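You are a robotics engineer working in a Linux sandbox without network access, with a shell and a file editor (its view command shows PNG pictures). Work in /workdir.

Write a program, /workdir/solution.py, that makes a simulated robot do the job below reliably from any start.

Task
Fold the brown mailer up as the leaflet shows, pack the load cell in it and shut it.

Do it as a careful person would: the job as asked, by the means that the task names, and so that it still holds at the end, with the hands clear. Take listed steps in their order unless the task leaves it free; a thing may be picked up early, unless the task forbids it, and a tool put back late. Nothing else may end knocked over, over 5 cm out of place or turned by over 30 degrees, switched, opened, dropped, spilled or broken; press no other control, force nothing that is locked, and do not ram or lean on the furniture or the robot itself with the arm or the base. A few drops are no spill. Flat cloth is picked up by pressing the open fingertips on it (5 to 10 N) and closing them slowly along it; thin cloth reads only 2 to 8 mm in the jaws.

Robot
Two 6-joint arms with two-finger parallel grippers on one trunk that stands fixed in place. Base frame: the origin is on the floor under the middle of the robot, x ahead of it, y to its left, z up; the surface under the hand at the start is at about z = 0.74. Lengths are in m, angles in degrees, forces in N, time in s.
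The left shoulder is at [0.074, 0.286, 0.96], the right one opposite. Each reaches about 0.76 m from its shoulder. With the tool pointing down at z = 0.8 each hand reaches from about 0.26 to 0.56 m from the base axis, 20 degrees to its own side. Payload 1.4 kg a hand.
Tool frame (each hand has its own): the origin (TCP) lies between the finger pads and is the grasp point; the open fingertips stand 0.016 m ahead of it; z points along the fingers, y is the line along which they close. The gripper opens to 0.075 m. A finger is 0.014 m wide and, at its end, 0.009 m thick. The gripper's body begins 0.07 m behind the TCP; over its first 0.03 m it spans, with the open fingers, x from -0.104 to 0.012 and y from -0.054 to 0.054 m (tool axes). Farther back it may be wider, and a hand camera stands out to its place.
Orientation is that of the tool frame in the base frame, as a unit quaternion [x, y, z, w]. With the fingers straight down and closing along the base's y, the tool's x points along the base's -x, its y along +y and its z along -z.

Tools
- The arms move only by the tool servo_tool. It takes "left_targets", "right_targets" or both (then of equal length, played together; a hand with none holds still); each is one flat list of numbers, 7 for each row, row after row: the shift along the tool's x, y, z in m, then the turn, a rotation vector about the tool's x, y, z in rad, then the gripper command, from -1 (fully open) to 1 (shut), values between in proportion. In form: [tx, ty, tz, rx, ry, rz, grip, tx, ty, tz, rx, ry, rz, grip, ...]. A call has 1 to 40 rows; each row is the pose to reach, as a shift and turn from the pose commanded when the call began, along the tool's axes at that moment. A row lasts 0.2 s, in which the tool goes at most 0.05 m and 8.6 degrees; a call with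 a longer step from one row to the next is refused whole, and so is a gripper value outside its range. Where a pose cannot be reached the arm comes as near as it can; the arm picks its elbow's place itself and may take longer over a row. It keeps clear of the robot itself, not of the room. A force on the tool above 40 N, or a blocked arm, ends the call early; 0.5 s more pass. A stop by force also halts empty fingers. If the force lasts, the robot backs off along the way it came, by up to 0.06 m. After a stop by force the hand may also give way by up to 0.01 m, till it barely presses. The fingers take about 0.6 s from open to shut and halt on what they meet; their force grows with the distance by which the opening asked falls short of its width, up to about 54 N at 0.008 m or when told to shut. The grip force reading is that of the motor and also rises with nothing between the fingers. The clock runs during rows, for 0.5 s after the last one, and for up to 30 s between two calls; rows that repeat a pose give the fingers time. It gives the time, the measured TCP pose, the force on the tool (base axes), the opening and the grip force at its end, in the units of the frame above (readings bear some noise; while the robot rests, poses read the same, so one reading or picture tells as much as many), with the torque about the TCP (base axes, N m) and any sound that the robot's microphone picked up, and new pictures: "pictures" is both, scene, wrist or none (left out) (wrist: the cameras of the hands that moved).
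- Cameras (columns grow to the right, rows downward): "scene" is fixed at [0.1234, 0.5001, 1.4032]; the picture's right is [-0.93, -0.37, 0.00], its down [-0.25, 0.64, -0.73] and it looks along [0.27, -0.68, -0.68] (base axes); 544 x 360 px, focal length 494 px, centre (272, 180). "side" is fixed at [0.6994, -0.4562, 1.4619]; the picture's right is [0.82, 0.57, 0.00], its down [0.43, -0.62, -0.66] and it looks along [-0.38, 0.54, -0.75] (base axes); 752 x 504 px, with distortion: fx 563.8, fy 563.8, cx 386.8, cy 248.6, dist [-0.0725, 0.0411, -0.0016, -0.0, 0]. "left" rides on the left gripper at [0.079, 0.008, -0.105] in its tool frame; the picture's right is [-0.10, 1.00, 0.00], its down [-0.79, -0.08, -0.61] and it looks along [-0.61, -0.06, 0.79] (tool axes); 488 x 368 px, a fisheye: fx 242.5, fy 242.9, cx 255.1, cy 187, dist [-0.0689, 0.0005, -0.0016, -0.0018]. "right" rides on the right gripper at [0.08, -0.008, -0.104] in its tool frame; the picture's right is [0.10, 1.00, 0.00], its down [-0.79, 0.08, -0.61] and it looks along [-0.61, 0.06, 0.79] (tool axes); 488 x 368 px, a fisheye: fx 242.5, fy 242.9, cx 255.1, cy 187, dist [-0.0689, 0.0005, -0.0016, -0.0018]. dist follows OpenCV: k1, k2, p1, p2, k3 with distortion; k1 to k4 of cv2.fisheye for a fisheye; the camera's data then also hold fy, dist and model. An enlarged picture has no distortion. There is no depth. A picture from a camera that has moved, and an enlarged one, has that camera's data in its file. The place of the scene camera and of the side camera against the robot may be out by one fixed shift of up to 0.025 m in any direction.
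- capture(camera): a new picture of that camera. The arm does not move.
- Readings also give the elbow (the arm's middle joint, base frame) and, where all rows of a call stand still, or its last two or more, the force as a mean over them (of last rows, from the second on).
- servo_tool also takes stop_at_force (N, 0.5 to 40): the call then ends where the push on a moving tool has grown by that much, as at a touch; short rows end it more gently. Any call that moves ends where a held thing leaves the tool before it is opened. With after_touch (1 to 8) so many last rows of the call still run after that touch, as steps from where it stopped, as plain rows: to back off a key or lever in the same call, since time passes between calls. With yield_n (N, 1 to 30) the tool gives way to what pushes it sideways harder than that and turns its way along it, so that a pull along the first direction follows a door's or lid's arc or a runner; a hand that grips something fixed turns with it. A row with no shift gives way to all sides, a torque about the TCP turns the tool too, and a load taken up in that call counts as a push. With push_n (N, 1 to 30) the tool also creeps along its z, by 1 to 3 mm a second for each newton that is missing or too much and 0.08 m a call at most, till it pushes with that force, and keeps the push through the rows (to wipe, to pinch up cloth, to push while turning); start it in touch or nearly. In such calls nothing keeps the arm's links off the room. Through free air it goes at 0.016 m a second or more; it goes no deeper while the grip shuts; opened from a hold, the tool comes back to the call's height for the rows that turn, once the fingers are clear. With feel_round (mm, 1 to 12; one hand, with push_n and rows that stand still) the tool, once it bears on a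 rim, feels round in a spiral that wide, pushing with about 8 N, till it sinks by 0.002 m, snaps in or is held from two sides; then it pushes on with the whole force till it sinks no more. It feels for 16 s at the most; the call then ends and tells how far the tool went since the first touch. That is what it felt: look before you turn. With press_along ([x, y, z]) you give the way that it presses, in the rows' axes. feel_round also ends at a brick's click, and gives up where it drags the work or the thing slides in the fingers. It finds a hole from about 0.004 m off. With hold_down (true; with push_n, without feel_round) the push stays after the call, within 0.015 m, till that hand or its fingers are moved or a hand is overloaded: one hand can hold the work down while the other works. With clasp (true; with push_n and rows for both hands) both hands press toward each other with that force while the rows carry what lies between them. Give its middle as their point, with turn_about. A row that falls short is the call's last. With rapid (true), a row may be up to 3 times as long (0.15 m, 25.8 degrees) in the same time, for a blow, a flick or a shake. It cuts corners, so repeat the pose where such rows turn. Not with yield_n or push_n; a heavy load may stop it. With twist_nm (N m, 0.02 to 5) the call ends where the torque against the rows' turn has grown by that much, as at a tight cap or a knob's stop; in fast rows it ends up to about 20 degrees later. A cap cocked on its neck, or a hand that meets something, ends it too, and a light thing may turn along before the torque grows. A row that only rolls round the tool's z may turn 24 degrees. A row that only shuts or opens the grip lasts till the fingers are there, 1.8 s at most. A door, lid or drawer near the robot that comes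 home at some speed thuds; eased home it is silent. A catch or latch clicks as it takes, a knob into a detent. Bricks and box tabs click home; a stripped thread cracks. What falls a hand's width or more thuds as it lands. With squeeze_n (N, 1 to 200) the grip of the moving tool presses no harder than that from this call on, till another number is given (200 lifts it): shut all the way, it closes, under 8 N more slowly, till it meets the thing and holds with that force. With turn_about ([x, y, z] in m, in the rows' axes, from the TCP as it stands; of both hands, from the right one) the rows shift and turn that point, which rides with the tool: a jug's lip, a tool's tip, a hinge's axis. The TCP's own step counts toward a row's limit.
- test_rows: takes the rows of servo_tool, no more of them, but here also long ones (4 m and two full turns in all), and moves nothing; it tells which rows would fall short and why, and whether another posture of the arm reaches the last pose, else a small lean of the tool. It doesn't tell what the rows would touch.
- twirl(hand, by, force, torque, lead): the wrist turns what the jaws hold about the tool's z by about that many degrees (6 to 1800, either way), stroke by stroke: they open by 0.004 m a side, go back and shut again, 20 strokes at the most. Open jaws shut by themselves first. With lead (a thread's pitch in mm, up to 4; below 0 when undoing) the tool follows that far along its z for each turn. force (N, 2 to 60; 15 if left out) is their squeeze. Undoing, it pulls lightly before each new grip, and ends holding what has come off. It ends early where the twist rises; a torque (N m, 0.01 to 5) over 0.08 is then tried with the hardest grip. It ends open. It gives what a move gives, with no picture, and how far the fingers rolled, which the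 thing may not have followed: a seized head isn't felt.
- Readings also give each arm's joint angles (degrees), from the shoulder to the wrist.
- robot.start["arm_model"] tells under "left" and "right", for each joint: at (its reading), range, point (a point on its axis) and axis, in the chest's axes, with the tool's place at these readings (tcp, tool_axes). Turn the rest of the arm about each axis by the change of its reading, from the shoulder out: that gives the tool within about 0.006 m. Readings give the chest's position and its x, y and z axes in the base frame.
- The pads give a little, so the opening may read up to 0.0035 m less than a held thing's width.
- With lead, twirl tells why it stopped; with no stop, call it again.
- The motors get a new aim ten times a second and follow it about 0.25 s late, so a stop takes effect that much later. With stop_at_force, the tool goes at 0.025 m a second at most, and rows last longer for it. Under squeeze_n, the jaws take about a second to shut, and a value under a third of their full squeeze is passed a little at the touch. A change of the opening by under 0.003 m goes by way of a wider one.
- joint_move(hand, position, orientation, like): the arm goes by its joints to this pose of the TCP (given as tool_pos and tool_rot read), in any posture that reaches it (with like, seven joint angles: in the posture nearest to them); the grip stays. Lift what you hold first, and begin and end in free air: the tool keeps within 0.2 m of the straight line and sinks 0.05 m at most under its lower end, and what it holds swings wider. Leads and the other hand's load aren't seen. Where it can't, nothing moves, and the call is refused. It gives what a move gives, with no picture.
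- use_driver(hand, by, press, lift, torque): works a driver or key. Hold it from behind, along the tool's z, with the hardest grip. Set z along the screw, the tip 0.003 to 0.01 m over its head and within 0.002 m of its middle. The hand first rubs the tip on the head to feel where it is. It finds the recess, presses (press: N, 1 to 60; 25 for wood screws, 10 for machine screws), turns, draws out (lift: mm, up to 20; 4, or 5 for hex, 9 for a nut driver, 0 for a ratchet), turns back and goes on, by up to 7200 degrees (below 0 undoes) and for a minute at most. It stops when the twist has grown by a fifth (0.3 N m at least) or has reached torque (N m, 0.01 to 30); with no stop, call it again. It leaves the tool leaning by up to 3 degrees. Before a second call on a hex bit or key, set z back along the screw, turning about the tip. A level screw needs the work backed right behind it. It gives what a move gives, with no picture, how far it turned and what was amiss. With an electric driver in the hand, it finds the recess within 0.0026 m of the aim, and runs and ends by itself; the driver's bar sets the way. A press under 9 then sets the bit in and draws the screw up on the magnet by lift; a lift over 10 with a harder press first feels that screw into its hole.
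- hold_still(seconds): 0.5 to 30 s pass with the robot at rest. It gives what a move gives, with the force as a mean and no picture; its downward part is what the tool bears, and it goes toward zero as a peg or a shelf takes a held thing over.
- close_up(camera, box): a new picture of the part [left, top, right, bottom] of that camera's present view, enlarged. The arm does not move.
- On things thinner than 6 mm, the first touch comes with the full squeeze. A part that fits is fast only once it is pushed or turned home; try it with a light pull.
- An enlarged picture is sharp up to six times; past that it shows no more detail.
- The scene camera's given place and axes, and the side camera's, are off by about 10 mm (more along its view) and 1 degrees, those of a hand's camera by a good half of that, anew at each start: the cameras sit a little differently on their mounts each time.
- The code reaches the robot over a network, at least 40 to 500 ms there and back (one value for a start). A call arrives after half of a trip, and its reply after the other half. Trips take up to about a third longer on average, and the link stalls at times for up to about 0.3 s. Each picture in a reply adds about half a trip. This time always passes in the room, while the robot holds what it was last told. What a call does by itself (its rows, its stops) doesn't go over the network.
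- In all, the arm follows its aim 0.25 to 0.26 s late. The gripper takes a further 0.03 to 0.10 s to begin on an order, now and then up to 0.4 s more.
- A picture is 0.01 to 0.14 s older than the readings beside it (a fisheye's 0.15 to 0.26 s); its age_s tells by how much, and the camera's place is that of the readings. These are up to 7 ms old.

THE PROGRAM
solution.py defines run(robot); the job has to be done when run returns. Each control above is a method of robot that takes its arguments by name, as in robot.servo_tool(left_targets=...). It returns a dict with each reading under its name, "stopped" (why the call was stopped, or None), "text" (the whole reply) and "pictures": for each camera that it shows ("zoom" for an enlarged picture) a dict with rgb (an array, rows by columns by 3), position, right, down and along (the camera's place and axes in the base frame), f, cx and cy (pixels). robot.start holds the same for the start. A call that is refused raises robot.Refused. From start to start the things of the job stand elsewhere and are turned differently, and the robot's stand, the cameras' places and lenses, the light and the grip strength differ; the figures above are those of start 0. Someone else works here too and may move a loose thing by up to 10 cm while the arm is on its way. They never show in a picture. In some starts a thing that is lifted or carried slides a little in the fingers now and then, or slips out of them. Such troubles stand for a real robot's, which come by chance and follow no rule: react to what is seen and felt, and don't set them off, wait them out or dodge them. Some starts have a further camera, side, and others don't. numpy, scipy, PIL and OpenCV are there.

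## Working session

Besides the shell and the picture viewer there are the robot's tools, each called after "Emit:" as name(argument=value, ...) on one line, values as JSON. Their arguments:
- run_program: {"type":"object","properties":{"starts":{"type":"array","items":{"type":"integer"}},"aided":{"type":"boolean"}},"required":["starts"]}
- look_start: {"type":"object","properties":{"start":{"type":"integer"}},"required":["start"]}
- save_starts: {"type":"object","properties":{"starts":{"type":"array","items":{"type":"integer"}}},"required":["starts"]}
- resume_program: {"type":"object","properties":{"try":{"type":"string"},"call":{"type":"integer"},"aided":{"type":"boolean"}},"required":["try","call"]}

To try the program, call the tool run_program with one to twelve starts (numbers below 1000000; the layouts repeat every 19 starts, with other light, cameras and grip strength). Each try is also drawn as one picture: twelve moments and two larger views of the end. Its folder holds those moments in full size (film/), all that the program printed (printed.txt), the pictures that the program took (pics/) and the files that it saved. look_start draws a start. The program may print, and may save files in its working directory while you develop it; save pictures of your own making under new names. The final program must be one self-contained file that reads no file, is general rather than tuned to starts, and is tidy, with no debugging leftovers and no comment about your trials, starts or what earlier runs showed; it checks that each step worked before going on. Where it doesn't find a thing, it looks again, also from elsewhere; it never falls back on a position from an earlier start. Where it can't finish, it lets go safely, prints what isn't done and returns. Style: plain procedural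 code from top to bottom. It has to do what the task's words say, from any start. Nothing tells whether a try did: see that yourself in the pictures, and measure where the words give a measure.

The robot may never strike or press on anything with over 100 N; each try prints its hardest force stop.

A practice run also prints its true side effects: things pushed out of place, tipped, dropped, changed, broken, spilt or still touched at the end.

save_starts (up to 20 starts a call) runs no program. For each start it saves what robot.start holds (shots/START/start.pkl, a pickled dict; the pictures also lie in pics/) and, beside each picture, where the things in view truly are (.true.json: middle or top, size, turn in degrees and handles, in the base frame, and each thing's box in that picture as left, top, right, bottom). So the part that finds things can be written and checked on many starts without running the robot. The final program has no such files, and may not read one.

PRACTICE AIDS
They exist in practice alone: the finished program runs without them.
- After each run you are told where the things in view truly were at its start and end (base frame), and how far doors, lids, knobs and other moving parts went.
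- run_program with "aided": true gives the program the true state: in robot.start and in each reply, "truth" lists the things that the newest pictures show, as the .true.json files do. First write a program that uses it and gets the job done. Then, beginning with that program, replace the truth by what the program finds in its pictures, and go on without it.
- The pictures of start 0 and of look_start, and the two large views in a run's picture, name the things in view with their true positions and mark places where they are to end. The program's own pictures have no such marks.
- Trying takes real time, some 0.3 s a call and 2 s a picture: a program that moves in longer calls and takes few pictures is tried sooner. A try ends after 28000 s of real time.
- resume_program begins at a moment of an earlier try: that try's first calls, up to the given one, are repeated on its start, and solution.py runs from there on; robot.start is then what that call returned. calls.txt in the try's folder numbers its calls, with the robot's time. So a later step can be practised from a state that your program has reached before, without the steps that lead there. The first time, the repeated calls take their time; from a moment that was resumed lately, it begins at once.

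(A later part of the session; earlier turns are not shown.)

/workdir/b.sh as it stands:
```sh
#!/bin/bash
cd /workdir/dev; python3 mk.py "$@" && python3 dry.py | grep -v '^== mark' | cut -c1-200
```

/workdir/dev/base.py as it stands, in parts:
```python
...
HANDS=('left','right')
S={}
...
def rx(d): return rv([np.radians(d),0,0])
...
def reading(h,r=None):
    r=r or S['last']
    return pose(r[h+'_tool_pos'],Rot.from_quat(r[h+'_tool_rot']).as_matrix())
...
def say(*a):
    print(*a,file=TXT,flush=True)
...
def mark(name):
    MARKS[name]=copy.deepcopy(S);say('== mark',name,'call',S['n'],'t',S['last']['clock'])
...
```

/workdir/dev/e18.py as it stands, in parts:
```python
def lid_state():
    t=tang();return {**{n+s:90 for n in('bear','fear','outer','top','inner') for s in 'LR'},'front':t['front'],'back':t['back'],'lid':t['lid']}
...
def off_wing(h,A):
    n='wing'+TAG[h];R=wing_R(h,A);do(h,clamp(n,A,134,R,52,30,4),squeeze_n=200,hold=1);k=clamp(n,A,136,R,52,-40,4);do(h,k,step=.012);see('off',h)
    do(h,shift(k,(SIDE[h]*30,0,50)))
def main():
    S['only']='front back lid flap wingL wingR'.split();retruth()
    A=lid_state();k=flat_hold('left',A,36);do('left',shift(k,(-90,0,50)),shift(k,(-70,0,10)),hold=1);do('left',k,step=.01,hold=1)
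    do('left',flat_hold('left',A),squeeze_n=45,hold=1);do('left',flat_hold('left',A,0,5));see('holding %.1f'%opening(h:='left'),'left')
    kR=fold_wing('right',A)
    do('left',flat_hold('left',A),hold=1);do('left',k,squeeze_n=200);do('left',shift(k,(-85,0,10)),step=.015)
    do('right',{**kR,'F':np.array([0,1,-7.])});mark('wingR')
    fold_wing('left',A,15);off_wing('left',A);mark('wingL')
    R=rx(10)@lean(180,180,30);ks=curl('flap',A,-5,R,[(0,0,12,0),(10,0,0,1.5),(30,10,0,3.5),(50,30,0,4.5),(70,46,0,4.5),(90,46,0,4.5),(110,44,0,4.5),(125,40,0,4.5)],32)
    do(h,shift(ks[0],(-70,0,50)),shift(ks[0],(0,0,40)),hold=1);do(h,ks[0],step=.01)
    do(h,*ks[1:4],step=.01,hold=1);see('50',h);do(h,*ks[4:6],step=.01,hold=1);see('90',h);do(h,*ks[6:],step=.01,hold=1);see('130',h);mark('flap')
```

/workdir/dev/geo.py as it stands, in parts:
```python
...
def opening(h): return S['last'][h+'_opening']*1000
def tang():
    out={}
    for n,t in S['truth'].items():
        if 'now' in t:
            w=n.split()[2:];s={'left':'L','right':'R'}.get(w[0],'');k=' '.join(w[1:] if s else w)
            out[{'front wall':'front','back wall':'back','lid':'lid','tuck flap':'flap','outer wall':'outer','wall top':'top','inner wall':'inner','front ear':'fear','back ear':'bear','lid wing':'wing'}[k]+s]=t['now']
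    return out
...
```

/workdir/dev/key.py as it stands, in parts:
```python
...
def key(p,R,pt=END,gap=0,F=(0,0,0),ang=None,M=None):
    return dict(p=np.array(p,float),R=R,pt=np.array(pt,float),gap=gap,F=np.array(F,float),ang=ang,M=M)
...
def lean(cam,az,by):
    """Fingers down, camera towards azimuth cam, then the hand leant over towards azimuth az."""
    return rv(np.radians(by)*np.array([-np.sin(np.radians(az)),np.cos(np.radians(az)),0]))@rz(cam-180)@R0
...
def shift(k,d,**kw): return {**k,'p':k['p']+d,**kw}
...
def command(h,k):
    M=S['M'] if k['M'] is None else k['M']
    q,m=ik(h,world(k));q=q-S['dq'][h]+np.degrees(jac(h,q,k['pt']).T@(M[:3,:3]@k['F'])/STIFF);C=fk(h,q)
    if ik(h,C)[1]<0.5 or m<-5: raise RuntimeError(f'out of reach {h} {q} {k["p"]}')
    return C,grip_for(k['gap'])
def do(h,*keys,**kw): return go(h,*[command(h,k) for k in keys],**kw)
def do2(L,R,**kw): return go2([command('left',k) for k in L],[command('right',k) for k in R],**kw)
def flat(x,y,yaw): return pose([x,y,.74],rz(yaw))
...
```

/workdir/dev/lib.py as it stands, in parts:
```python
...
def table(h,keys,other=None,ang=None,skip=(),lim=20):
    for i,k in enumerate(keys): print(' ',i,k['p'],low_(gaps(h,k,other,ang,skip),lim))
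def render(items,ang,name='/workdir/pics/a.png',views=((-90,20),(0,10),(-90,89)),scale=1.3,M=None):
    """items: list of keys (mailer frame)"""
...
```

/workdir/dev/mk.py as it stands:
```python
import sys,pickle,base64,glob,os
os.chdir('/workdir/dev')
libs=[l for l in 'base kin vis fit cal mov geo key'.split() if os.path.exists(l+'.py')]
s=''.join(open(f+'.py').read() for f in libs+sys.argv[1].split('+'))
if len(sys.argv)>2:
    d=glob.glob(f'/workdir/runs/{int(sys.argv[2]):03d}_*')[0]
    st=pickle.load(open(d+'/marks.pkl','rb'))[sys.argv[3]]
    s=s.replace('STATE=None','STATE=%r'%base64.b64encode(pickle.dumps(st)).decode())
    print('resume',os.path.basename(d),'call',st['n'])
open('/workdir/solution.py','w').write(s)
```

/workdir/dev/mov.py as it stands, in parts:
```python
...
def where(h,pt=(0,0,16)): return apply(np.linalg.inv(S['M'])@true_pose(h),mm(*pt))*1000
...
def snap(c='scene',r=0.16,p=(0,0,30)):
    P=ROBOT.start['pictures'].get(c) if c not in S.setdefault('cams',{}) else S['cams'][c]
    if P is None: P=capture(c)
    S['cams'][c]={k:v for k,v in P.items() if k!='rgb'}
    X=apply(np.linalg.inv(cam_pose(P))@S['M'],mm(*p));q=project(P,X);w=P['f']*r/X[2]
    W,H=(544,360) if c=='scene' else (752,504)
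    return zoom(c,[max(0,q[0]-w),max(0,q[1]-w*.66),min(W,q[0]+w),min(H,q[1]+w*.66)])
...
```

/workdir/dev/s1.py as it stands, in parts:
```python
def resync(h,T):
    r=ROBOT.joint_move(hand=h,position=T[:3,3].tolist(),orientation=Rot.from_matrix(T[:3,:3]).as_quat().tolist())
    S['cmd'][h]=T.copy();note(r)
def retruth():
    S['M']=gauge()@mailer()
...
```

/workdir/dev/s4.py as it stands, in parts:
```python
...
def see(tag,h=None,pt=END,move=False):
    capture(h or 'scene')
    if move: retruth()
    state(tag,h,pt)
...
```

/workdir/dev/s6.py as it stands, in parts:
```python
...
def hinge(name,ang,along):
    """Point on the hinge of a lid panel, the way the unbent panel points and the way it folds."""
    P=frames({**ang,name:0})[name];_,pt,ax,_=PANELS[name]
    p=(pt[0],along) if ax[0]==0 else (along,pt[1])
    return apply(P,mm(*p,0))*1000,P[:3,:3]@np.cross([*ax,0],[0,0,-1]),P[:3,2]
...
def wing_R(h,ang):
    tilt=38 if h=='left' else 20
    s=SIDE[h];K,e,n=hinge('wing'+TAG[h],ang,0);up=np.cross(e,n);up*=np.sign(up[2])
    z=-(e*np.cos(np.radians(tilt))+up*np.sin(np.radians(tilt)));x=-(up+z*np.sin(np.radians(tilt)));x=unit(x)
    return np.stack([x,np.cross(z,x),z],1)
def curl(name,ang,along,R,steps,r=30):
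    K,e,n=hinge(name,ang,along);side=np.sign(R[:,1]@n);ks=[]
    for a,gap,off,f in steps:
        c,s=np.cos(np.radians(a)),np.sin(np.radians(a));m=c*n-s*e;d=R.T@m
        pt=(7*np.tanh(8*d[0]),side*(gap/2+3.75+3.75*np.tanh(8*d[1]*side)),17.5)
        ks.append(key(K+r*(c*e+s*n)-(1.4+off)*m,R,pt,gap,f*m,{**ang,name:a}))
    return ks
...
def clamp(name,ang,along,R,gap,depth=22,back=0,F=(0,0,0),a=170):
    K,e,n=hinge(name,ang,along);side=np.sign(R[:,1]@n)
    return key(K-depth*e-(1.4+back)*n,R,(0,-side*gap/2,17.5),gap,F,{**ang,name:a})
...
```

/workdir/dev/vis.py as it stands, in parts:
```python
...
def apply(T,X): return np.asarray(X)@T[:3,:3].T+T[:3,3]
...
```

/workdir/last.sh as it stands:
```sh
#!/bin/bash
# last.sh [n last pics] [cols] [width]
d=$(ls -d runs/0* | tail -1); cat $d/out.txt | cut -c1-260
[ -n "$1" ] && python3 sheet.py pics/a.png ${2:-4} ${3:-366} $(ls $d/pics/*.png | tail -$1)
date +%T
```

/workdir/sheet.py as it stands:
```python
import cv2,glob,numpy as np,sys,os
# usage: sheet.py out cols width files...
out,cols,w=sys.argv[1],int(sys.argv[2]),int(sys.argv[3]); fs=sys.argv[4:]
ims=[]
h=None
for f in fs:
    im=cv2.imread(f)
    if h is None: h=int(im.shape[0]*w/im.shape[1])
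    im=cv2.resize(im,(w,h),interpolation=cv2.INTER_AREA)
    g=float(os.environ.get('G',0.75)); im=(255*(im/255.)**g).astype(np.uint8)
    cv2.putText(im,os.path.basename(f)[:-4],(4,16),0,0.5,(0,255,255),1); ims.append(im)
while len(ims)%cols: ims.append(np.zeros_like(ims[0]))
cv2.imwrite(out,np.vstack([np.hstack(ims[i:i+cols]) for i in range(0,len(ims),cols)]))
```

```bash
cd /workdir/dev; cat > a15.py <<'E'
import glob,sys
exec(open('/workdir/dev/lib.py').read())
for run in (52,54,55,56):
  d=glob.glob(f'/workdir/runs/{run:03d}_*')[0];prev=None;print(run)
  for n,r,c,b in pickle.load(open(d+'/log.pkl','rb')):
    if 'left_tool_pos' in r:
        h='left';E=reading(h,r)@np.linalg.inv(c[h])
        if prev is None or np.abs(c[h]-prev).max()>.005 or r.get('stopped'): print(n,np.degrees(Rot.from_matrix(E[:3,:3]).as_rotvec()),(apply(E,[.46,.16,.76])-[.46,.16,.76])*1000,(r.get('stopped') or '')[:80])
        prev=c[h]
E
python3 a15.py | cut -c1-200
```

```text
52
177 [-1.2 -5.3 -0.6] [21.4 -6.6 20.4] 
178 [-2.1 -4.6 -1.4] [18.6 -6.1 20.1] 
180 [-1.9 -4.1 -1.5] [18.7 -7.5 18.6] 
182 [-1.5 -3.5 -1.4] [16.9 -4.6 17.1] 
184 [-1.9 -3.2 -2. ] [15.  -2.3 16.2] 
186 [-1.4 -1.7 -0.3] [ 5.9 -3.2  3. ] 
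54
188 [-1.7 -2.1 -0.6] [ 7.5 -4.3  3.7] 
192 [-1.   0.4 -1. ] [-3.3  0.1 -3. ] 
194 [-0.9  0.4 -1.4] [-2.9  0.2 -4.7] 
195 [-1.2 -0.5 -1.1] [ 2.2 -3.1 -1.1] 
197 [-1.3 -0.2 -1.3] [-0.3 -1.1  2. ] 
198 [-1.5 -0.2 -1.3] [-0.2 -1.   1.8] 
201 [-3.2 -3.4 -2. ] [10.6 -8.6 13.6] 
222 [-1.2 -1.3 -1.6] [ 3.4 -0.5  3.6] 
224 [-0.6  0.4 -1.3] [-3.7  0.7 -4.3] 
226 [-1.1 -0.  -1.6] [-2.8 -3.5 -1. ] 
55
230 [-3.4 -3.1 -2.3] [  9.5 -10.8  13.2] 
244 [-2.9 -3.7 -1.7] [12.9 -5.2 15.2] 
245 [-3.4 -2.8 -2.1] [ 9.9 -6.9 11.5] 
247 [-5.3 -3.9 -1.8] [ 14.3 -14.1  24.3] 
259 [-3.3 -2.4 -1.9] [ 7.6 -7.5 12.6] 
261 [-3.1 -3.  -2. ] [ 9.4 -9.4 15.7] 
263 [-3.  -3.8 -2.1] [12.9 -6.1 16.7] 
264 [-3.  -2.8 -2. ] [ 8.9 -4.9  9.5] 
265 [-1.3 -5.4 -0.4] [25.9 15.6 10. ] 
267 [-0.5 -6.   0.6] [29.2 20.7 10.6] 
269 [-0.4 -6.7  0.1] [31.4 20.4 14.3] 
271 [-0.6 -8.5  0.5] [42.3 20.4 14.5] 
272 [-2.2 -4.  -2.1] [14.5 -4.3 11.5] 
274 [-2.9 -2.2 -2. ] [ 7.1 -7.6  9. ] 
56
244 [-2.8 -3.8 -1.8] [12.8 -5.7 15.6] 
245 [-3.2 -2.6 -1.6] [ 9.4 -7.1 11.1] 
247 [-6.4 -4.7 -1.7] [ 18.  -17.6  32.8] 
261 [-3.1 -1.8 -1.8] [ 5.2 -8.  12.9] 
263 [-3.  -3.3 -1.9] [10.5 -9.1 15. ] 
265 [-2.8 -3.5 -1.9] [12.4 -5.1 14.4] 
266 [-2.7 -2.8 -1.8] [10.2 -5.4  9.5] 
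267 [-1.6 -5.5 -1.5] [23.6  6.4  8.3] 
269 [-1.8 -2.2 -1.2] [8.3 3.2 7.1] 
271 [-2.3 -0.9 -1.2] [ 0.8 -2.   9.7] 
273 [-1.8 -2.5 -1.1] [10.   1.9  7.9] 
275 [-3.  -2.1 -2.1] [ 5.1 -7.7 14. ] 
277 [-3.  -2.8 -2. ] [10.6 -5.7 10.5] 
278 [-2.6 -3.  -2.1] [ 9.7 -6.8 13.7] 
280 [-3.1 -2.  -1.7] [ 5.8 -8.7  8.7] 
281 [-3.3 -3.1 -2.1] [10.8 -7.6 14.3] 
282 [-3.4 -3.2 -2. ] [11.9 -7.4 16.1] 
283 [ -2.9 -12.3  -1.4] [69.9  0.8 27.5] 
285 [ -3.9 -11.6  -1.2] [61.  -4.9 38.2] 
287 [-3.7 -9.8 -1.2] [47.2 -3.7 37.2] 
```

```bash
cd /workdir/dev; python3 - <<'E'
s=open('e18.py').read()
open('s7.py','w').write(s[:s.index('def main')]+'''
def enter(h,k):
    C,g=command(h,k);resync(h,C)
def flap_R(t): return rx(t)@lean(180,180,30)
def vee(A,t,r=28,f=1.5,open_by=0):
    """Fingers astride lid and flap: front finger on the flap, rear finger on the lid."""
    R=flap_R(t);K,e,n=hinge('flap',A,-5);a=np.radians(A['flap']);m=np.cos(a)*n-np.sin(a)*e
    P=K+r*(np.cos(a)*e+np.sin(a)*n)-1.4*m;side=np.sign(R[:,1]@n)
    cr=np.array([7*np.tanh(8*(R.T@n)[0]),0,0]);cf=np.array([7*np.tanh(8*(R.T@m)[0]),0,0])
    gap=-((K-1.4*n-P-R@(cr-cf))@n)/abs(R[:,1]@n)
    rear=P+R@(cr-cf)-side*gap*R[:,1];gap+=open_by
    return key(rear,R,cr+[0,-side*gap/2,17.5],gap,f*n,dict(A))
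''')
E
cat > a16.py <<'E'
exec(open('/workdir/dev/lib.py').read());[exec(open(f+'.py').read(),globals()) for f in('s3','s4','s5','s6','s7')]
S['dq']={h:np.zeros(6) for h in HANDS};S['M']=flat(.464,.09,-88)
A={'front':86,'back':80,'lid':6,'wingL':92,'wingR':92,**{n+t:90 for n in('bear','fear','outer','top','inner') for t in 'LR'}}
R=flap_R(10);ks=curl('flap',A,-5,R,[(0,0,12,0),(10,0,0,1.5),(30,10,0,3.5),(50,30,0,4.5),(70,46,0,4.5),(90,46,0,4.5),(110,44,0,4.5)],30)
table('left',ks,skip=('flap',),lim=25)
ks=[vee({**A,'lid':l,'flap':f},t,r) for l,f,t,r in ((6,112,-10,26),(20,115,-10,26),(35,115,-5,26),(50,115,5,26),(65,115,10,24),(75,112,15,22),(80,112,18,22))]
print([k['gap'] for k in ks]);table('left',ks,skip=('flap','lid'),lim=25)
render(ks[::3],ks[-1]['ang'])
E
python3 a16.py
```

```text
  0 [ -5.   73.9 163. ] flap=5
  1 [ -5.   56.7 164. ] flap=-1 lid=24
  2 [ -5.   46.5 161.6] flap=2
  3 [ -5.   37.8 155.9] flap=4
  4 [ -5.   31.6 147.5] flap=6 lid=23
  5 [ -5.   28.6 137.5] flap=7 lid=22
  6 [ -5.   29.2 127.1] flap=7 lid=14
[np.float64(25.952812724295057), np.float64(27.04955187601405), np.float64(29.477128982944915), np.float64(31.23653733664443), np.float64(33.97948844216675), np.float64(35.35880707934307), np.float64(37.13101458693509)]
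  0 [ -1.3  59.2 124.9] lid=1 flap=1 reach=6
  1 [ -4.3  42.5 114.9] lid=2 flap=5 reach=15
  2 [ -4.9  28.5 104.8] lid=3 flap=4
  3 [-5.1 17.2 94.2] flap=4 lid=4
  4 [-5.7 11.4 80.4] flap=2 lid=5
  5 [-5.9  7.8 72.3] flap=2 lid=6 front=17
  6 [-6.2  8.1 67.5] flap=2 lid=6 front=13
```

View /workdir/pics/a.png

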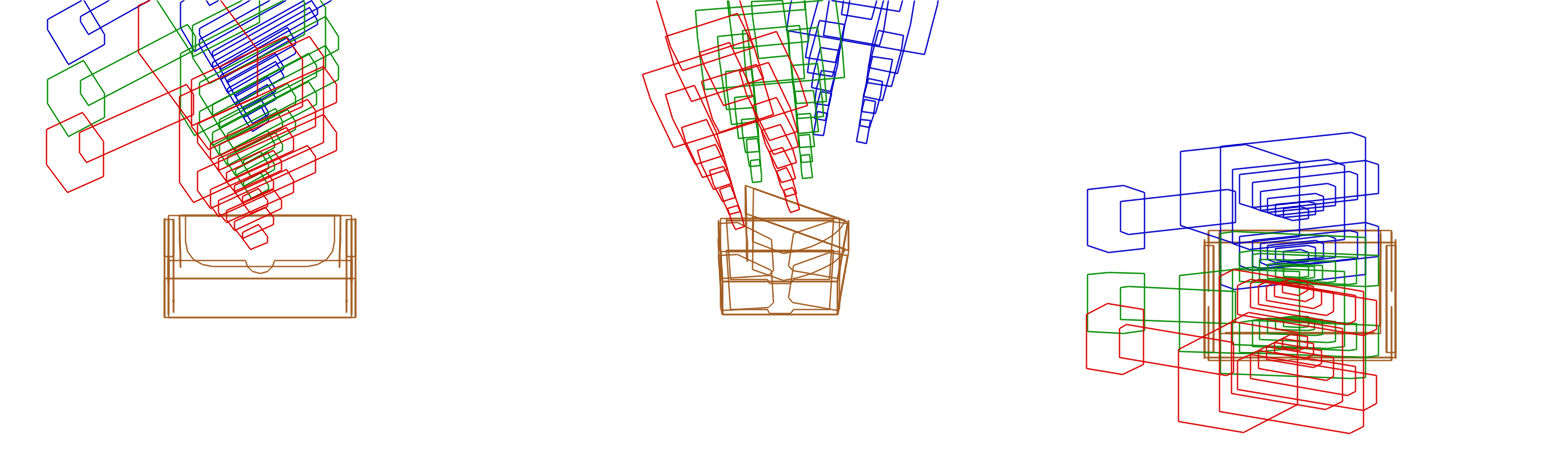

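```bash
cd /workdir/dev; cat > e19.py <<'E'
def main():
    S['only']='front back lid flap wingL wingR'.split();retruth();h='left'
    A=lid_state()
    R=flap_R(10);ks=curl('flap',A,-5,R,[(0,0,12,0),(10,0,0,1.5),(30,10,0,3),(50,30,0,3.5),(70,44,0,3.5),(90,44,0,3.5),(105,42,0,3.5)],30)
    enter(h,shift(ks[0],(-40,0,40)));do(h,shift(ks[0],(0,0,30)),hold=1);do(h,ks[0],step=.01);see('pre',h)
    do(h,*ks[1:4],step=.01,hold=1);see('50',h);do(h,*ks[4:6],step=.01,hold=1);see('90',h);do(h,*ks[6:],step=.01,hold=1);see('105',h)
    V=lambda l,f,t,r,**k:vee({**A,'lid':l,'flap':f},t,r,**k)
    do(h,V(A['lid'],108,0,26,f=0),step=.008,turn=4,hold=2,squeeze_n=30);see('vee %.1f'%opening(h),h);mark('vee')
    do('right',clamp('wingR',A,134,wing_R('right',A),0,30,-2.8),hold=1);off_wing('right',A);see('wing',h,move=True);mark('offR')
    for a in ((20,112,0,26),(35,115,0,26),(50,115,5,26),(65,115,10,24),(75,112,15,22),(82,110,18,22)):
        do(h,V(*a),step=.008,turn=4,hold=1);see('%d %.1f'%(a[0],opening(h)),h)
    mark('in');snap('scene',.12);snap('side',.12)
E
cd ..; ./b.sh s1+s3+s4+s5+s6+s7+e19 56 wingL
```

```text
resume 056_start10 call 280
DRY 281 {'rtable': 2}
DRY 282 {'rtable': 2}
DRY 283 {'rtable': 2}
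DRY 284 {'rtable': 2}
DRY 285 {'rtable': 2}
  File "solution.py", line 33, in run
  File "solution.py", line 738, in main
TypeError: main.<locals>.<lambda>() got multiple values for argument 'f'
```

```bash
cd /workdir/dev; sed -i "s/V=lambda l,f,t,r,\*\*k:vee({\*\*A,'lid':l,'flap':f}/V=lambda l,b,t,r,**k:vee({**A,'lid':l,'flap':b}/" e19.py; cd ..; ./b.sh s1+s3+s4+s5+s6+s7+e19 56 wingL
```

```text
resume 056_start10 call 280
DRY 281 {'rtable': 2}
DRY 282 {'rtable': 2}
DRY 283 {'rtable': 2}
DRY 284 {'rtable': 2}
DRY 285 {'rtable': 2}
DRY 286 {'rtable': 2}
```

Emit:
resume_program(try="056_start10", call=280, aided=true)

```text
start 10: the program ran to its end; ended at 480 s after 32 calls; force stops 0; side effects: cell box lid is still touched; cell box flap is still touched; picture: runs/057_start10/film.png
truly, at the start (base frame, m): brown mailer middle [0.4, 0.043, 0.741], turned -73.0 degrees; load cell middle [0.547, -0.141, 0.758], turned 27.0 degrees; brown mailer inside top [0.404, 0.044, 0.743], turned -73.0 degrees; brown mailer left front ear middle [0.31, 0.108, 0.741], turned to -0.0 degrees (shut 90.0, open 0.0); red cable nut middle [0.435, -0.377, 0.897], turned -90.0 degrees; brown mailer left outer wall middle [0.371, 0.137, 0.741], turned to -0.0 degrees (shut 90.0, open 0.0); cable bushing middle [0.435, -0.377, 0.881], turned -90.0 degrees; brown mailer left wall top middle [0.363, 0.163, 0.741], turned to -0.0 degrees (shut 90.0, open 0.0); brown mailer front wall middle [0.335, 0.023, 0.741], turned to 0.0 degrees (shut 90.0, open 0.0); blue head plate middle [0.435, -0.377, 0.869], turned -90.0 degrees; brown mailer left inner wall middle [0.355, 0.189, 0.741], turned to -0.0 degrees (shut 90.0, open 0.0); rubber middle [0.435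, -0.377, 0.855], turned -90.0 degrees; neck disc middle [0.435, -0.377, 0.842], turned -90.0 degrees; brown mailer left back ear middle [0.438, 0.148, 0.741], turned to 0.0 degrees (shut 90.0, open 0.0); rubber middle [0.435, -0.377, 0.83], turned -90.0 degrees; brown mailer back wall middle [0.466, 0.064, 0.741], turned to -0.0 degrees (shut 90.0, open 0.0)
truly, at the end (base frame, m): brown mailer middle [0.469, 0.096, 0.741], turned -86.0 degrees; load cell middle [0.454, 0.098, 0.761], turned 1.0 degrees; brown mailer lid middle [0.469, 0.096, 0.791], turned to 87.7 degrees (shut 90.0, open 0.0); brown mailer tuck flap middle [0.406, 0.091, 0.792], turned to -0.9 degrees (shut 90.0, open 0.0); brown mailer front wall middle [0.422, 0.092, 0.765], turned to 81.6 degrees (shut 90.0, open 0.0); brown mailer left wall top middle [0.464, 0.166, 0.791], turned to 81.6 degrees (shut 90.0, open 0.0); brown mailer left lid wing middle [0.464, 0.157, 0.774], turned to 91.4 degrees (shut 90.0, open 0.0); brown mailer left inner wall middle [0.464, 0.162, 0.768], turned to 97.5 degrees (shut 90.0, open 0.0); brown mailer left front ear middle [0.435, 0.164, 0.767], turned to 89.2 degrees (shut 90.0, open 0.0); brown mailer left outer wall middle [0.464, 0.169, 0.766], turned to 89.5 degrees (shut 90.0, open 0.0); brown mailer back wall middle [0.512, 0.099, 0.766], turned to 91.6 degrees (shut 90.0, open 0.0); brown mailer right wall top middle [0.474, 0.026, 0.791], turned to 79.5 degrees (shut 90.0, open 0.0); brown mailer right inner wall middle [0.474, 0.03, 0.768], turned to 99.5 degrees (shut 90.0, open 0.0); brown mailer right front ear middle [0.445, 0.024, 0.767], turned to 89.3 degrees (shut 90.0, open 0.0); brown mailer right outer wall middle [0.475, 0.023, 0.766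], turned to 89.5 degrees (shut 90.0, open 0.0); cracked rubber middle [0.465, -0.237, 0.748], turned -90.0 degrees
truly, parts that move: brown mailer left front ear turns from 90 (shut) to 0 (open) degrees: -0 at the start, -0 to 89.3 on the way, 89.2 at the end; brown mailer left outer wall turns from 90 (shut) to 0 (open) degrees: -0 at the start, -0 to 89.5 on the way, 89.5 at the end; brown mailer left wall top turns from 90 (shut) to 0 (open) degrees: -0 at the start, -0 to 81.6 on the way, 81.6 at the end; brown mailer front wall turns from 90 (shut) to 0 (open) degrees: 0 at the start, 0 to 87.8 on the way, 81.6 at the end; brown mailer left inner wall turns from 90 (shut) to 0 (open) degrees: -0 at the start, -0 to 97.6 on the way, 97.5 at the end; brown mailer left back ear turns from 90 (shut) to 0 (open) degrees: 0 at the start, 0 to 89.3 on the way, 89.3 at the end; brown mailer back wall turns from 90 (shut) to 0 (open) degrees: -0 at the start, -0 to 91.6 on the way, 91.6 at the end; brown mailer right lid wing turns from 90 (shut) to 0 (open) degrees: 0.1 at the start, 0.1 to 172 on the way, 103.4 at the end
```

```bash
cd /workdir; ./last.sh 6 3 480
```

```text
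pre t 454.8 l [ -9.8  84.7 165.1] F [ 0.2  0.2 -1. ] | front=86.0 back=80.1 lid=5.8 wingL=91.4 wingR=172.0 | [0.468, 0.096, 0.741] -87.0 0
50 t 457.1 l [-10.3  75.9 162.4] F [ 1.5 -4.2 -1.5] | front=86.0 back=80.4 lid=6.4 wingL=91.4 wingR=172.0 flap=12.9 | [0.465, 0.095, 0.741] -86.0 0
90 t 458.8 l [ -9.2  85.7 164.4] F [ 2.4 -1.9 -6.1] | front=85.9 back=80.4 lid=6.5 wingL=91.4 wingR=172.0 flap=11.7 | [0.465, 0.095, 0.741] -86.0 0
105 t 459.9 l [ -9.5  87.1 164.4] F [ 3.  -0.8 -7.8] | front=85.9 back=80.4 lid=6.5 wingL=91.4 wingR=172.0 flap=9.4 | [0.465, 0.095, 0.741] -86.0 0
vee 27.4 t 461.8 l [ -8.2  78.1 158.8] F [ 3.1 -2.2 -5.5] | front=85.8 back=80.4 lid=6.4 wingL=91.4 wingR=172.0 flap=9.1 | [0.465, 0.095, 0.741] -86.0 0
== mark vee call 292 t 461.8
off t 466.8 r [103.7  33.4  87.9] F [-0.6  1.1  0.7] | front=85.6 back=80.4 lid=11.2 wingL=91.4 wingR=103.5 flap=5.8 | [0.465, 0.096, 0.741] -87.0 0
wing t 468.0 l [ -7.1  70.  158.1] F [ 3.2 -1.1 -6.1] | front=85.6 back=80.5 lid=11.3 wingL=91.4 wingR=103.5 flap=5.6 | [0.465, 0.096, 0.741] -87.0 0
== mark offR call 298 t 468.0
20 26.0 t 470.1 l [ -4.4  28.3 141.4] F [ 2.6 -0.3 -6.3] | front=83.1 back=91.4 lid=21.8 wingL=91.4 wingR=103.4 | [0.465, 0.096, 0.741] -87.0 0
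35 27.7 t 472.2 l [ -2.1   5.6 111.6] F [ 0.8 -0.1 -1.9] | front=82.6 back=91.6 lid=43.9 wingL=91.4 wingR=103.4 | [0.467, 0.096, 0.741] -87.0 0
50 31.6 t 473.8 l [-2.4 -7.6 93.7] F [ 0.4  0.  -1.4] | front=82.5 back=91.6 lid=60.5 wingL=91.4 wingR=103.4 | [0.467, 0.096, 0.741] -87.0 0
65 33.4 t 475.9 l [ -2.4 -13.1  77. ] F [ 0.2 -0.3 -1. ] | front=82.2 back=91.6 lid=74.5 wingL=91.4 wingR=103.4 | [0.469, 0.096, 0.741] -86.0 0
75 34.9 t 477.8 l [ -2.2 -15.2  67.4] F [ 0.3 -0.  -1.1] | front=81.8 back=91.6 lid=82.6 wingL=91.4 wingR=103.4 | [0.469, 0.096, 0.741] -86.0 0
82 38.8 t 479.7 l [ -2.  -14.6  61.8] F [ 0.5  0.3 -2.4] | front=81.6 back=91.6 lid=87.7 wingL=91.4 wingR=103.4 | [0.469, 0.096, 0.741] -86.0 0
== mark in call 310 t 479.7
== mark end call 312 t 479.7
11:26:24
```

View /workdir/pics/a.png

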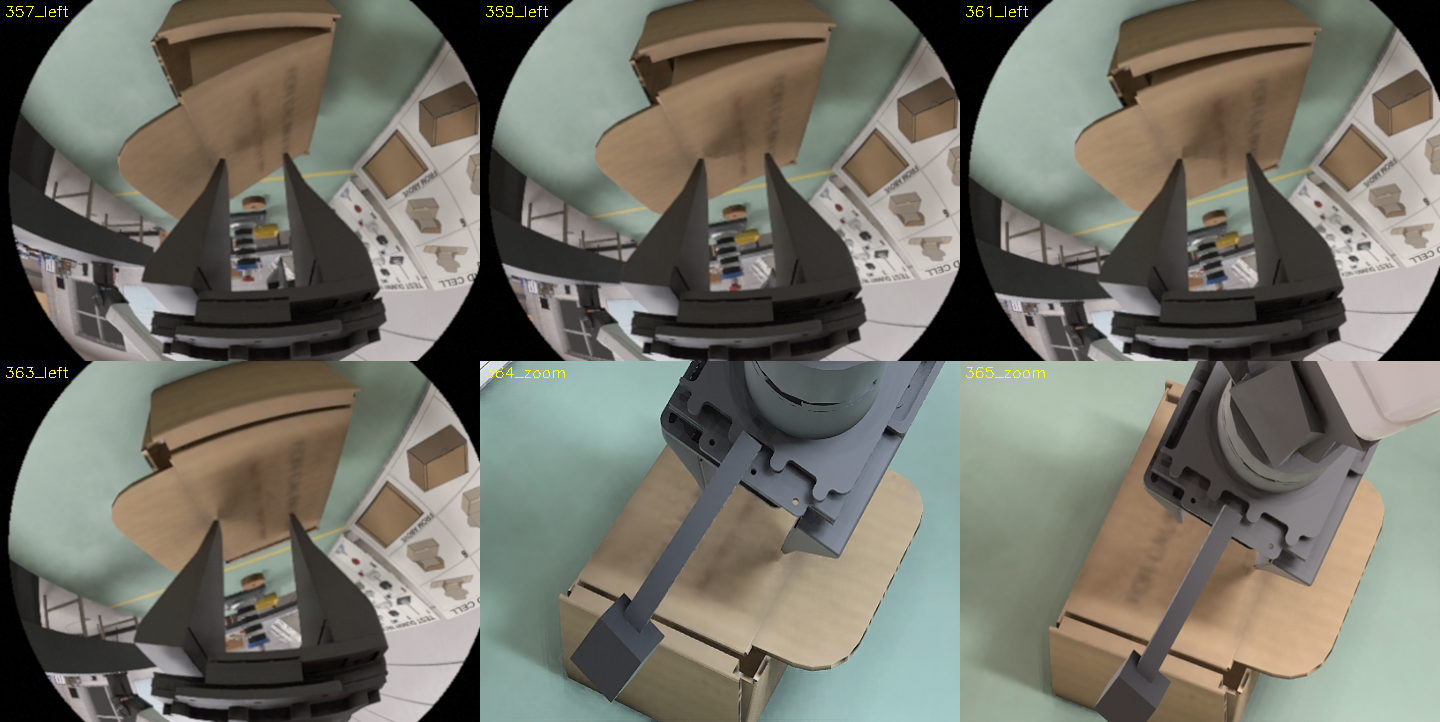

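```bash
cd /workdir/dev; cat > e19.py <<'E'
def main():
    S['only']='front back lid flap wingL wingR'.split();retruth();h='left'
    A=lid_state();H=lambda F:clamp('wingR',A,134,wing_R('right',A),0,30,-2.8,F=F)
    R=flap_R(10);ks=curl('flap',A,-5,R,[(0,0,12,0),(10,0,0,4),(30,10,0,6.5),(50,30,0,6.5),(70,44,0,6),(90,44,0,6),(105,42,0,6)],32)
    enter(h,shift(ks[0],(-40,0,40)));do(h,shift(ks[0],(0,0,30)),hold=1);do(h,ks[0],step=.01);see('pre',h)
    for k in ks[1:]:
        do2([k],[H((0,-.6*k['F'][1],-7))],step=.01,hold=1);see(str(k['ang']['flap']),h,k['pt']);say(k['p'],where('right'))
    V=lambda l,b,t,r,**k:vee({**A,'lid':l,'flap':b},t,r,**k)
    assert tang()['flap']>80
    do2([V(A['lid'],108,0,26,f=0)],[H((0,0,-7))],step=.008,turn=4,hold=2,squeeze_n=30);see('vee %.1f'%opening(h),h);mark('vee')
    do('right',H((0,0,0)),hold=1);off_wing('right',A);see('wing',h,move=True);mark('offR')
    for a in ((20,112,0,26),(35,115,0,26),(50,115,5,26),(65,115,10,24),(75,112,15,22)):
        do(h,V(*a),step=.008,turn=4,hold=1);see('%d %.1f'%(a[0],opening(h)),h)
    mark('in');snap('scene',.12);snap('side',.12)
E
cd ..; ./b.sh s1+s3+s4+s5+s6+s7+e19 56 wingL | grep -v rtable
```

```text
resume 056_start10 call 280
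[ -5.   59.  165.9] [53.1 56.2 45.1]
[ -5.   48.2 163.5] [55.3 63.7 47. ]
[ -5.   38.8 157.5] [53.8 58.6 45.7]
[ -5.   32.  148.7] [51.4 50.5 43.8]
[ -5.   28.6 138.1] [49.2 42.6 42.1]
[ -5.   28.6 129.7] [47.5 36.4 41. ]
  File "solution.py", line 33, in run
  File "solution.py", line 739, in main
AssertionError
```

Emit:
resume_program(try="056_start10", call=280, aided=true)

```text
start 10: the program ran to its end; ended at 465 s after 16 calls; force stops 0; side effects: cell box lid is still touched; cell box flap is still touched; cell box right dust is still touched; picture: runs/058_start10/film.png
truly, at the start (base frame, m): brown mailer middle [0.4, 0.043, 0.741], turned -73.0 degrees; load cell middle [0.547, -0.141, 0.758], turned 27.0 degrees; brown mailer inside top [0.404, 0.044, 0.743], turned -73.0 degrees; brown mailer left front ear middle [0.31, 0.108, 0.741], turned to -0.0 degrees (shut 90.0, open 0.0); red cable nut middle [0.435, -0.377, 0.897], turned -90.0 degrees; brown mailer left outer wall middle [0.371, 0.137, 0.741], turned to -0.0 degrees (shut 90.0, open 0.0); cable bushing middle [0.435, -0.377, 0.881], turned -90.0 degrees; brown mailer left wall top middle [0.363, 0.163, 0.741], turned to -0.0 degrees (shut 90.0, open 0.0); brown mailer front wall middle [0.335, 0.023, 0.741], turned to 0.0 degrees (shut 90.0, open 0.0); blue head plate middle [0.435, -0.377, 0.869], turned -90.0 degrees; brown mailer left inner wall middle [0.355, 0.189, 0.741], turned to -0.0 degrees (shut 90.0, open 0.0); rubber middle [0.435, -0.377, 0.855], turned -90.0 degrees; neck disc middle [0.435, -0.377, 0.842], turned -90.0 degrees; brown mailer left back ear middle [0.438, 0.148, 0.741], turned to 0.0 degrees (shut 90.0, open 0.0); rubber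 middle [0.435, -0.377, 0.83], turned -90.0 degrees; brown mailer back wall middle [0.466, 0.064, 0.741], turned to -0.0 degrees (shut 90.0, open 0.0)
truly, at the end (base frame, m): brown mailer middle [0.466, 0.096, 0.741], turned -86.0 degrees; load cell middle [0.457, 0.098, 0.761], turned 0.0 degrees; brown mailer inside top [0.47, 0.096, 0.743], turned -86.0 degrees; brown mailer right lid wing middle [0.52, 0.054, 0.832], turned to 172.0 degrees (shut 90.0, open 0.0); brown mailer tuck flap middle [0.518, 0.099, 0.895], turned to 11.3 degrees (shut 90.0, open 0.0); brown mailer lid middle [0.52, 0.099, 0.832], turned to 7.4 degrees (shut 90.0, open 0.0); brown mailer right wall top middle [0.471, 0.026, 0.791], turned to 79.5 degrees (shut 90.0, open 0.0); brown mailer right back ear middle [0.5, 0.028, 0.767], turned to 89.2 degrees (shut 90.0, open 0.0); brown mailer right inner wall middle [0.47, 0.029, 0.768], turned to 99.5 degrees (shut 90.0, open 0.0); brown mailer back wall middle [0.514, 0.099, 0.766], turned to 80.3 degrees (shut 90.0, open 0.0); brown mailer right outer wall middle [0.471, 0.022, 0.766], turned to 89.4 degrees (shut 90.0, open 0.0); brown mailer left lid wing middle [0.498, 0.16, 0.833], turned to 91.4 degrees (shut 90.0, open 0.0); brown mailer right front ear middle [0.444, 0.024, 0.766], turned to 89.3 degrees (shut 90.0, open 0.0); brown mailer front wall middle [0.42, 0.092, 0.765], turned to 85.7 degrees (shut 90.0, open 0.0); brown mailer left wall top middle [0.461, 0.166, 0.791], turned to 81.5 degrees (shut 90.0, open 0.0); brown mailer left back ear middle [0.49, 0.168, 0.767], turned to 89.2 degrees (shut 90.0, open 0.0)
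truly, parts that move: brown mailer left front ear turns from 90 (shut) to 0 (open) degrees: -0 at the start, -0 to -0 on the way, -0 at the end; brown mailer left outer wall turns from 90 (shut) to 0 (open) degrees: -0 at the start, -0 to -0 on the way, -0 at the end; brown mailer left wall top turns from 90 (shut) to 0 (open) degrees: -0 at the start, -0 to 81.5 on the way, 81.5 at the end; brown mailer front wall turns from 90 (shut) to 0 (open) degrees: 0 at the start, 0 to 86.2 on the way, 85.7 at the end; brown mailer left inner wall turns from 90 (shut) to 0 (open) degrees: -0 at the start, -0 to 97.6 on the way, 97.6 at the end; brown mailer left back ear turns from 90 (shut) to 0 (open) degrees: 0 at the start, 0 to 89.2 on the way, 89.2 at the end; brown mailer back wall turns from 90 (shut) to 0 (open) degrees: -0 at the start, -0 to 80.3 on the way, 80.3 at the end; brown mailer right lid wing turns from 90 (shut) to 0 (open) degrees: 172 at the start, 172 to 172 on the way, 172 at the end
```

```bash
cd /workdir; ./last.sh 6 3 480
```

```text
pre t 454.6 l [ -9.6  83.7 164.4] F [-0.1  0.1 -0.3] | front=86.1 back=80.2 lid=5.8 wingL=91.4 wingR=172.0 | [0.468, 0.096, 0.741] -87.0 0
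10 t 456.6 l [ -9.5  58.7 159.4] F [ 0.3 -4.   1. ] | front=86.0 back=80.0 lid=6.7 wingL=91.4 wingR=172.0 flap=11.1 | [0.469, 0.097, 0.741] -88.0 0
[ -5.   59.  165.9] [39.4 55.5 83.7]
30 t 458.3 l [-17.5  51.1 154. ] F [ 1.5 -6.7 -0.6] | front=85.9 back=80.0 lid=8.0 wingL=91.4 wingR=172.0 flap=14.3 | [0.467, 0.096, 0.741] -86.0 0
[ -5.   48.2 163.5] [39.5 54.3 83.8]
50 t 459.9 l [-19.3  49.  152.8] F [ 2.1 -6.1 -3.4] | front=85.9 back=80.2 lid=8.1 wingL=91.4 wingR=172.0 flap=15.8 | [0.466, 0.096, 0.741] -86.0 0
[ -5.   38.8 157.5] [39.  53.7 83.6]
70 t 461.3 l [-18.4  50.1 151.1] F [ 2.3 -4.5 -5.7] | front=85.8 back=80.3 lid=8.0 wingL=91.4 wingR=172.0 flap=16.1 | [0.466, 0.096, 0.741] -86.0 0
[ -5.   32.  148.7] [38.4 52.4 83.7]
90 t 462.7 l [-17.7  54.  151.1] F [ 2.8 -2.5 -8.7] | front=85.8 back=80.3 lid=7.7 wingL=91.4 wingR=172.0 flap=15.1 | [0.466, 0.096, 0.741] -86.0 0
[ -5.   28.6 138.1] [36.9 51.8 83.8]
105 t 464.4 l [-17.5  62.2 152.7] F [  3.3  -0.9 -10.5] | front=85.7 back=80.3 lid=7.4 wingL=91.4 wingR=172.0 flap=11.3 | [0.466, 0.096, 0.741] -86.0 0
[ -5.   28.6 129.7] [36.2 50.6 83.7]
  File "solution.py", line 33, in run
  File "solution.py", line 739, in main
AssertionError
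== mark end call 296 t 464.4
11:28:44
```

View /workdir/pics/a.png

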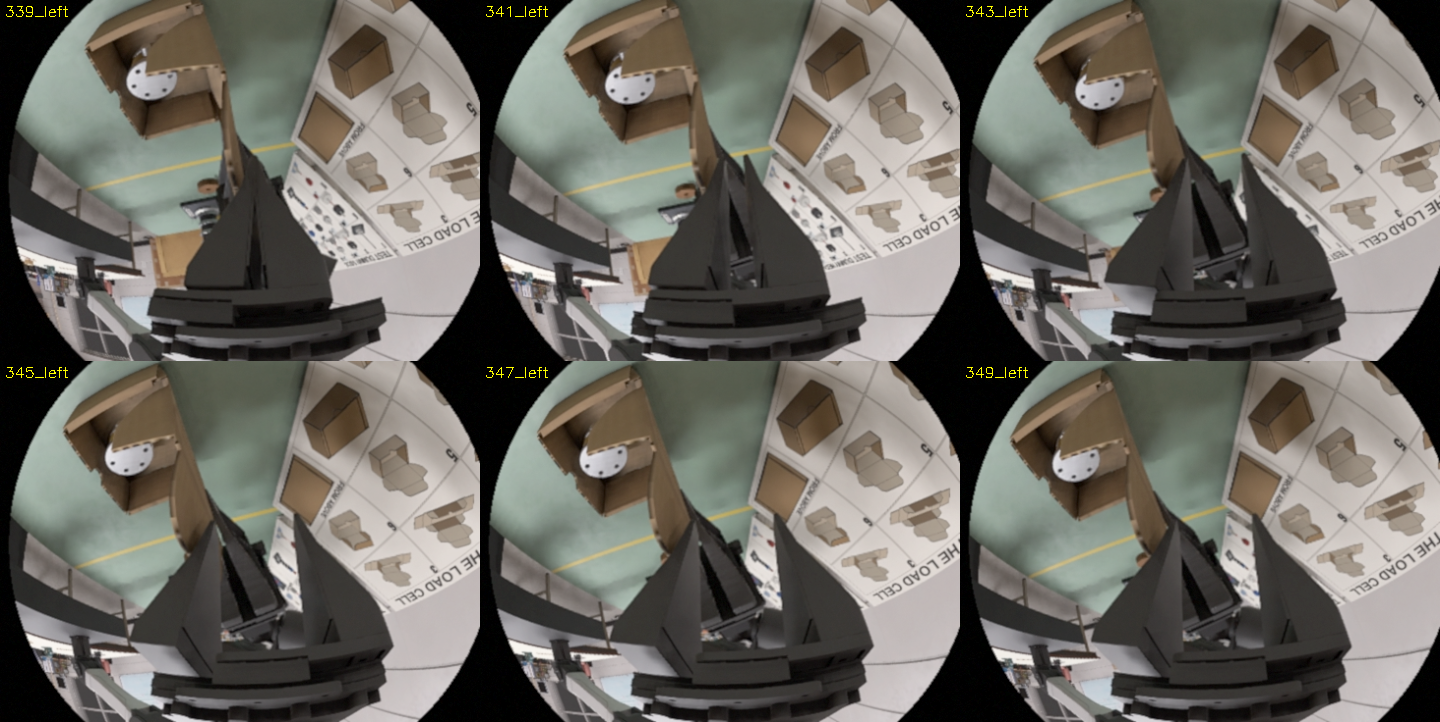

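```bash
cd /workdir/dev; python3 - <<'E'
s=open('e19.py').read()
s=s.replace("R=flap_R(10);ks=curl('flap',A,-5,R,[(0,0,12,0),(10,0,0,4),(30,10,0,6.5),(50,30,0,6.5),(70,44,0,6),(90,44,0,6),(105,42,0,6)],32)",
"ks=[curl('flap',A,-5,flap_R(t),[s],33)[0] for *s,t in ((0,0,16,0,28),(10,0,4,3.5,28),(22,0,1,5.5,28),(35,10,0,5.5,24),(50,30,0,5.5,18),(70,44,0,5.5,10),(90,44,0,5.5,8),(105,42,0,5.5,5))]")
s=s.replace("shift(ks[0],(0,0,30))","shift(ks[0],(0,5,30))")
open('e19.py','w').write(s)
E
cd ..; ./b.sh s1+s3+s4+s5+s6+s7+e19 56 wingL | grep -v rtable
```

```text
resume 056_start10 call 280
[ -5.   62.9 167.2] [52.5 54.2 44.6]
[ -5.   53.1 166.1] [54.6 61.2 46.4]
[ -5.   45.1 163.2] [54.  59.3 45.9]
[ -5.   38.1 158.2] [53.  55.8 45. ]
[ -5.   31.1 149.1] [51.2 49.7 43.6]
[ -5.   27.6 138.2] [49.1 42.4 42.1]
[ -5.   27.6 129.6] [47.6 36.8 41. ]
  File "solution.py", line 33, in run
  File "solution.py", line 739, in main
AssertionError
```

Emit:
resume_program(try="056_start10", call=280, aided=true)

```text
start 10: the program ran to its end; ended at 466 s after 18 calls; force stops 0; side effects: cell box lid is still touched; cell box flap is still touched; cell box right dust is still touched; picture: runs/059_start10/film.png
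truly, at the start (base frame, m): brown mailer middle [0.4, 0.043, 0.741], turned -73.0 degrees; load cell middle [0.547, -0.141, 0.758], turned 27.0 degrees; brown mailer inside top [0.404, 0.044, 0.743], turned -73.0 degrees; brown mailer left front ear middle [0.31, 0.108, 0.741], turned to -0.0 degrees (shut 90.0, open 0.0); red cable nut middle [0.435, -0.377, 0.897], turned -90.0 degrees; brown mailer left outer wall middle [0.371, 0.137, 0.741], turned to -0.0 degrees (shut 90.0, open 0.0); cable bushing middle [0.435, -0.377, 0.881], turned -90.0 degrees; brown mailer left wall top middle [0.363, 0.163, 0.741], turned to -0.0 degrees (shut 90.0, open 0.0); brown mailer front wall middle [0.335, 0.023, 0.741], turned to 0.0 degrees (shut 90.0, open 0.0); blue head plate middle [0.435, -0.377, 0.869], turned -90.0 degrees; brown mailer left inner wall middle [0.355, 0.189, 0.741], turned to -0.0 degrees (shut 90.0, open 0.0); rubber middle [0.435, -0.377, 0.855], turned -90.0 degrees; neck disc middle [0.435, -0.377, 0.842], turned -90.0 degrees; brown mailer left back ear middle [0.438, 0.148, 0.741], turned to 0.0 degrees (shut 90.0, open 0.0); rubber middle [0.435, -0.377, 0.83], turned -90.0 degrees; brown mailer back wall middle [0.466, 0.064, 0.741], turned to -0.0 degrees (shut 90.0, open 0.0)
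truly, at the end (base frame, m): brown mailer middle [0.465, 0.096, 0.741], turned -86.0 degrees; load cell middle [0.456, 0.098, 0.761], turned 0.0 degrees; brown mailer inside top [0.469, 0.097, 0.743], turned -86.0 degrees; brown mailer right lid wing middle [0.52, 0.055, 0.832], turned to 172.0 degrees (shut 90.0, open 0.0); brown mailer tuck flap middle [0.517, 0.1, 0.895], turned to 15.1 degrees (shut 90.0, open 0.0); brown mailer lid middle [0.519, 0.1, 0.832], turned to 6.6 degrees (shut 90.0, open 0.0); brown mailer right wall top middle [0.47, 0.026, 0.791], turned to 79.5 degrees (shut 90.0, open 0.0); brown mailer right back ear middle [0.499, 0.028, 0.767], turned to 89.2 degrees (shut 90.0, open 0.0); brown mailer right inner wall middle [0.469, 0.03, 0.768], turned to 99.5 degrees (shut 90.0, open 0.0); brown mailer back wall middle [0.513, 0.1, 0.766], turned to 80.2 degrees (shut 90.0, open 0.0); brown mailer right outer wall middle [0.47, 0.023, 0.766], turned to 89.4 degrees (shut 90.0, open 0.0); brown mailer left lid wing middle [0.498, 0.16, 0.833], turned to 91.4 degrees (shut 90.0, open 0.0); brown mailer right front ear middle [0.443, 0.025, 0.766], turned to 89.3 degrees (shut 90.0, open 0.0); brown mailer front wall middle [0.419, 0.093, 0.765], turned to 85.7 degrees (shut 90.0, open 0.0); brown mailer left wall top middle [0.46, 0.167, 0.791], turned to 81.5 degrees (shut 90.0, open 0.0); brown mailer left back ear middle [0.49, 0.168, 0.767], turned to 89.2 degrees (shut 90.0, open 0.0)
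truly, parts that move: brown mailer left front ear turns from 90 (shut) to 0 (open) degrees: -0 at the start, -0 to -0 on the way, -0 at the end; brown mailer left outer wall turns from 90 (shut) to 0 (open) degrees: -0 at the start, -0 to -0 on the way, -0 at the end; brown mailer left wall top turns from 90 (shut) to 0 (open) degrees: -0 at the start, -0 to 81.5 on the way, 81.5 at the end; brown mailer front wall turns from 90 (shut) to 0 (open) degrees: 0 at the start, 0 to 86.2 on the way, 85.7 at the end; brown mailer left inner wall turns from 90 (shut) to 0 (open) degrees: -0 at the start, -0 to 97.6 on the way, 97.6 at the end; brown mailer left back ear turns from 90 (shut) to 0 (open) degrees: 0 at the start, 0 to 89.2 on the way, 89.2 at the end; brown mailer back wall turns from 90 (shut) to 0 (open) degrees: -0 at the start, -0 to 80.2 on the way, 80.2 at the end; brown mailer right lid wing turns from 90 (shut) to 0 (open) degrees: 172 at the start, 172 to 172 on the way, 172 at the end
```

```bash
cd /workdir; ./last.sh 6 3 480
```

```text
pre t 455.0 l [-11.1  90.1 169.9] F [ 0.4  0.6 -1.1] | front=86.0 back=80.2 lid=6.1 wingL=91.4 wingR=172.0 | [0.468, 0.096, 0.741] -87.0 0
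10 t 457.0 l [ -6.3  63.2 164. ] F [-0.  -3.8  0.6] | front=86.0 back=80.0 lid=6.6 wingL=91.4 wingR=172.0 flap=11.0 | [0.469, 0.097, 0.741] -88.0 0
[ -5.   62.9 167.2] [39.4 55.4 83.9]
22 t 458.9 l [ -9.1  54.4 161.7] F [ 0.1 -6.2 -0.2] | front=85.9 back=80.0 lid=7.7 wingL=91.4 wingR=172.0 flap=15.2 | [0.467, 0.097, 0.741] -87.0 0
[ -5.   53.1 166.1] [38.7 54.4 83.7]
35 t 460.1 l [-16.1  49.7 159. ] F [ 1.5 -6.1 -1.6] | front=85.9 back=80.1 lid=7.9 wingL=91.4 wingR=172.0 flap=18.1 | [0.466, 0.096, 0.741] -86.0 0
[ -5.   45.1 163.2] [38.6 53.5 83.4]
50 t 461.3 l [-20.   46.9 157. ] F [ 2.5 -5.3 -3.6] | front=85.8 back=80.2 lid=8.0 wingL=91.4 wingR=172.0 flap=20.1 | [0.465, 0.096, 0.741] -85.0 0
[ -5.   38.1 158.2] [38.2 52.9 83.7]
70 t 462.7 l [-15.7  48.7 150.8] F [ 1.9 -4.6 -4.8] | front=85.8 back=80.2 lid=7.8 wingL=91.4 wingR=172.0 flap=17.8 | [0.465, 0.096, 0.741] -85.0 0
[ -5.   31.1 149.1] [37.9 52.5 83.7]
90 t 464.1 l [-15.1  51.8 151.1] F [ 2.6 -2.6 -8.2] | front=85.7 back=80.2 lid=7.7 wingL=91.4 wingR=172.0 flap=16.4 | [0.465, 0.096, 0.741] -85.0 0
[ -5.   27.6 138.2] [36.8 51.6 83.7]
105 t 465.3 l [-14.4  61.2 152.5] F [  3.   -1.4 -10.2] | front=85.7 back=80.2 lid=6.6 wingL=91.4 wingR=172.0 flap=15.1 | [0.465, 0.096, 0.741] -86.0 0
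[ -5.   27.6 129.6] [36.  50.9 83.5]
  File "solution.py", line 33, in run
  File "solution.py", line 739, in main
AssertionError
== mark end call 298 t 465.3
11:31:13
```

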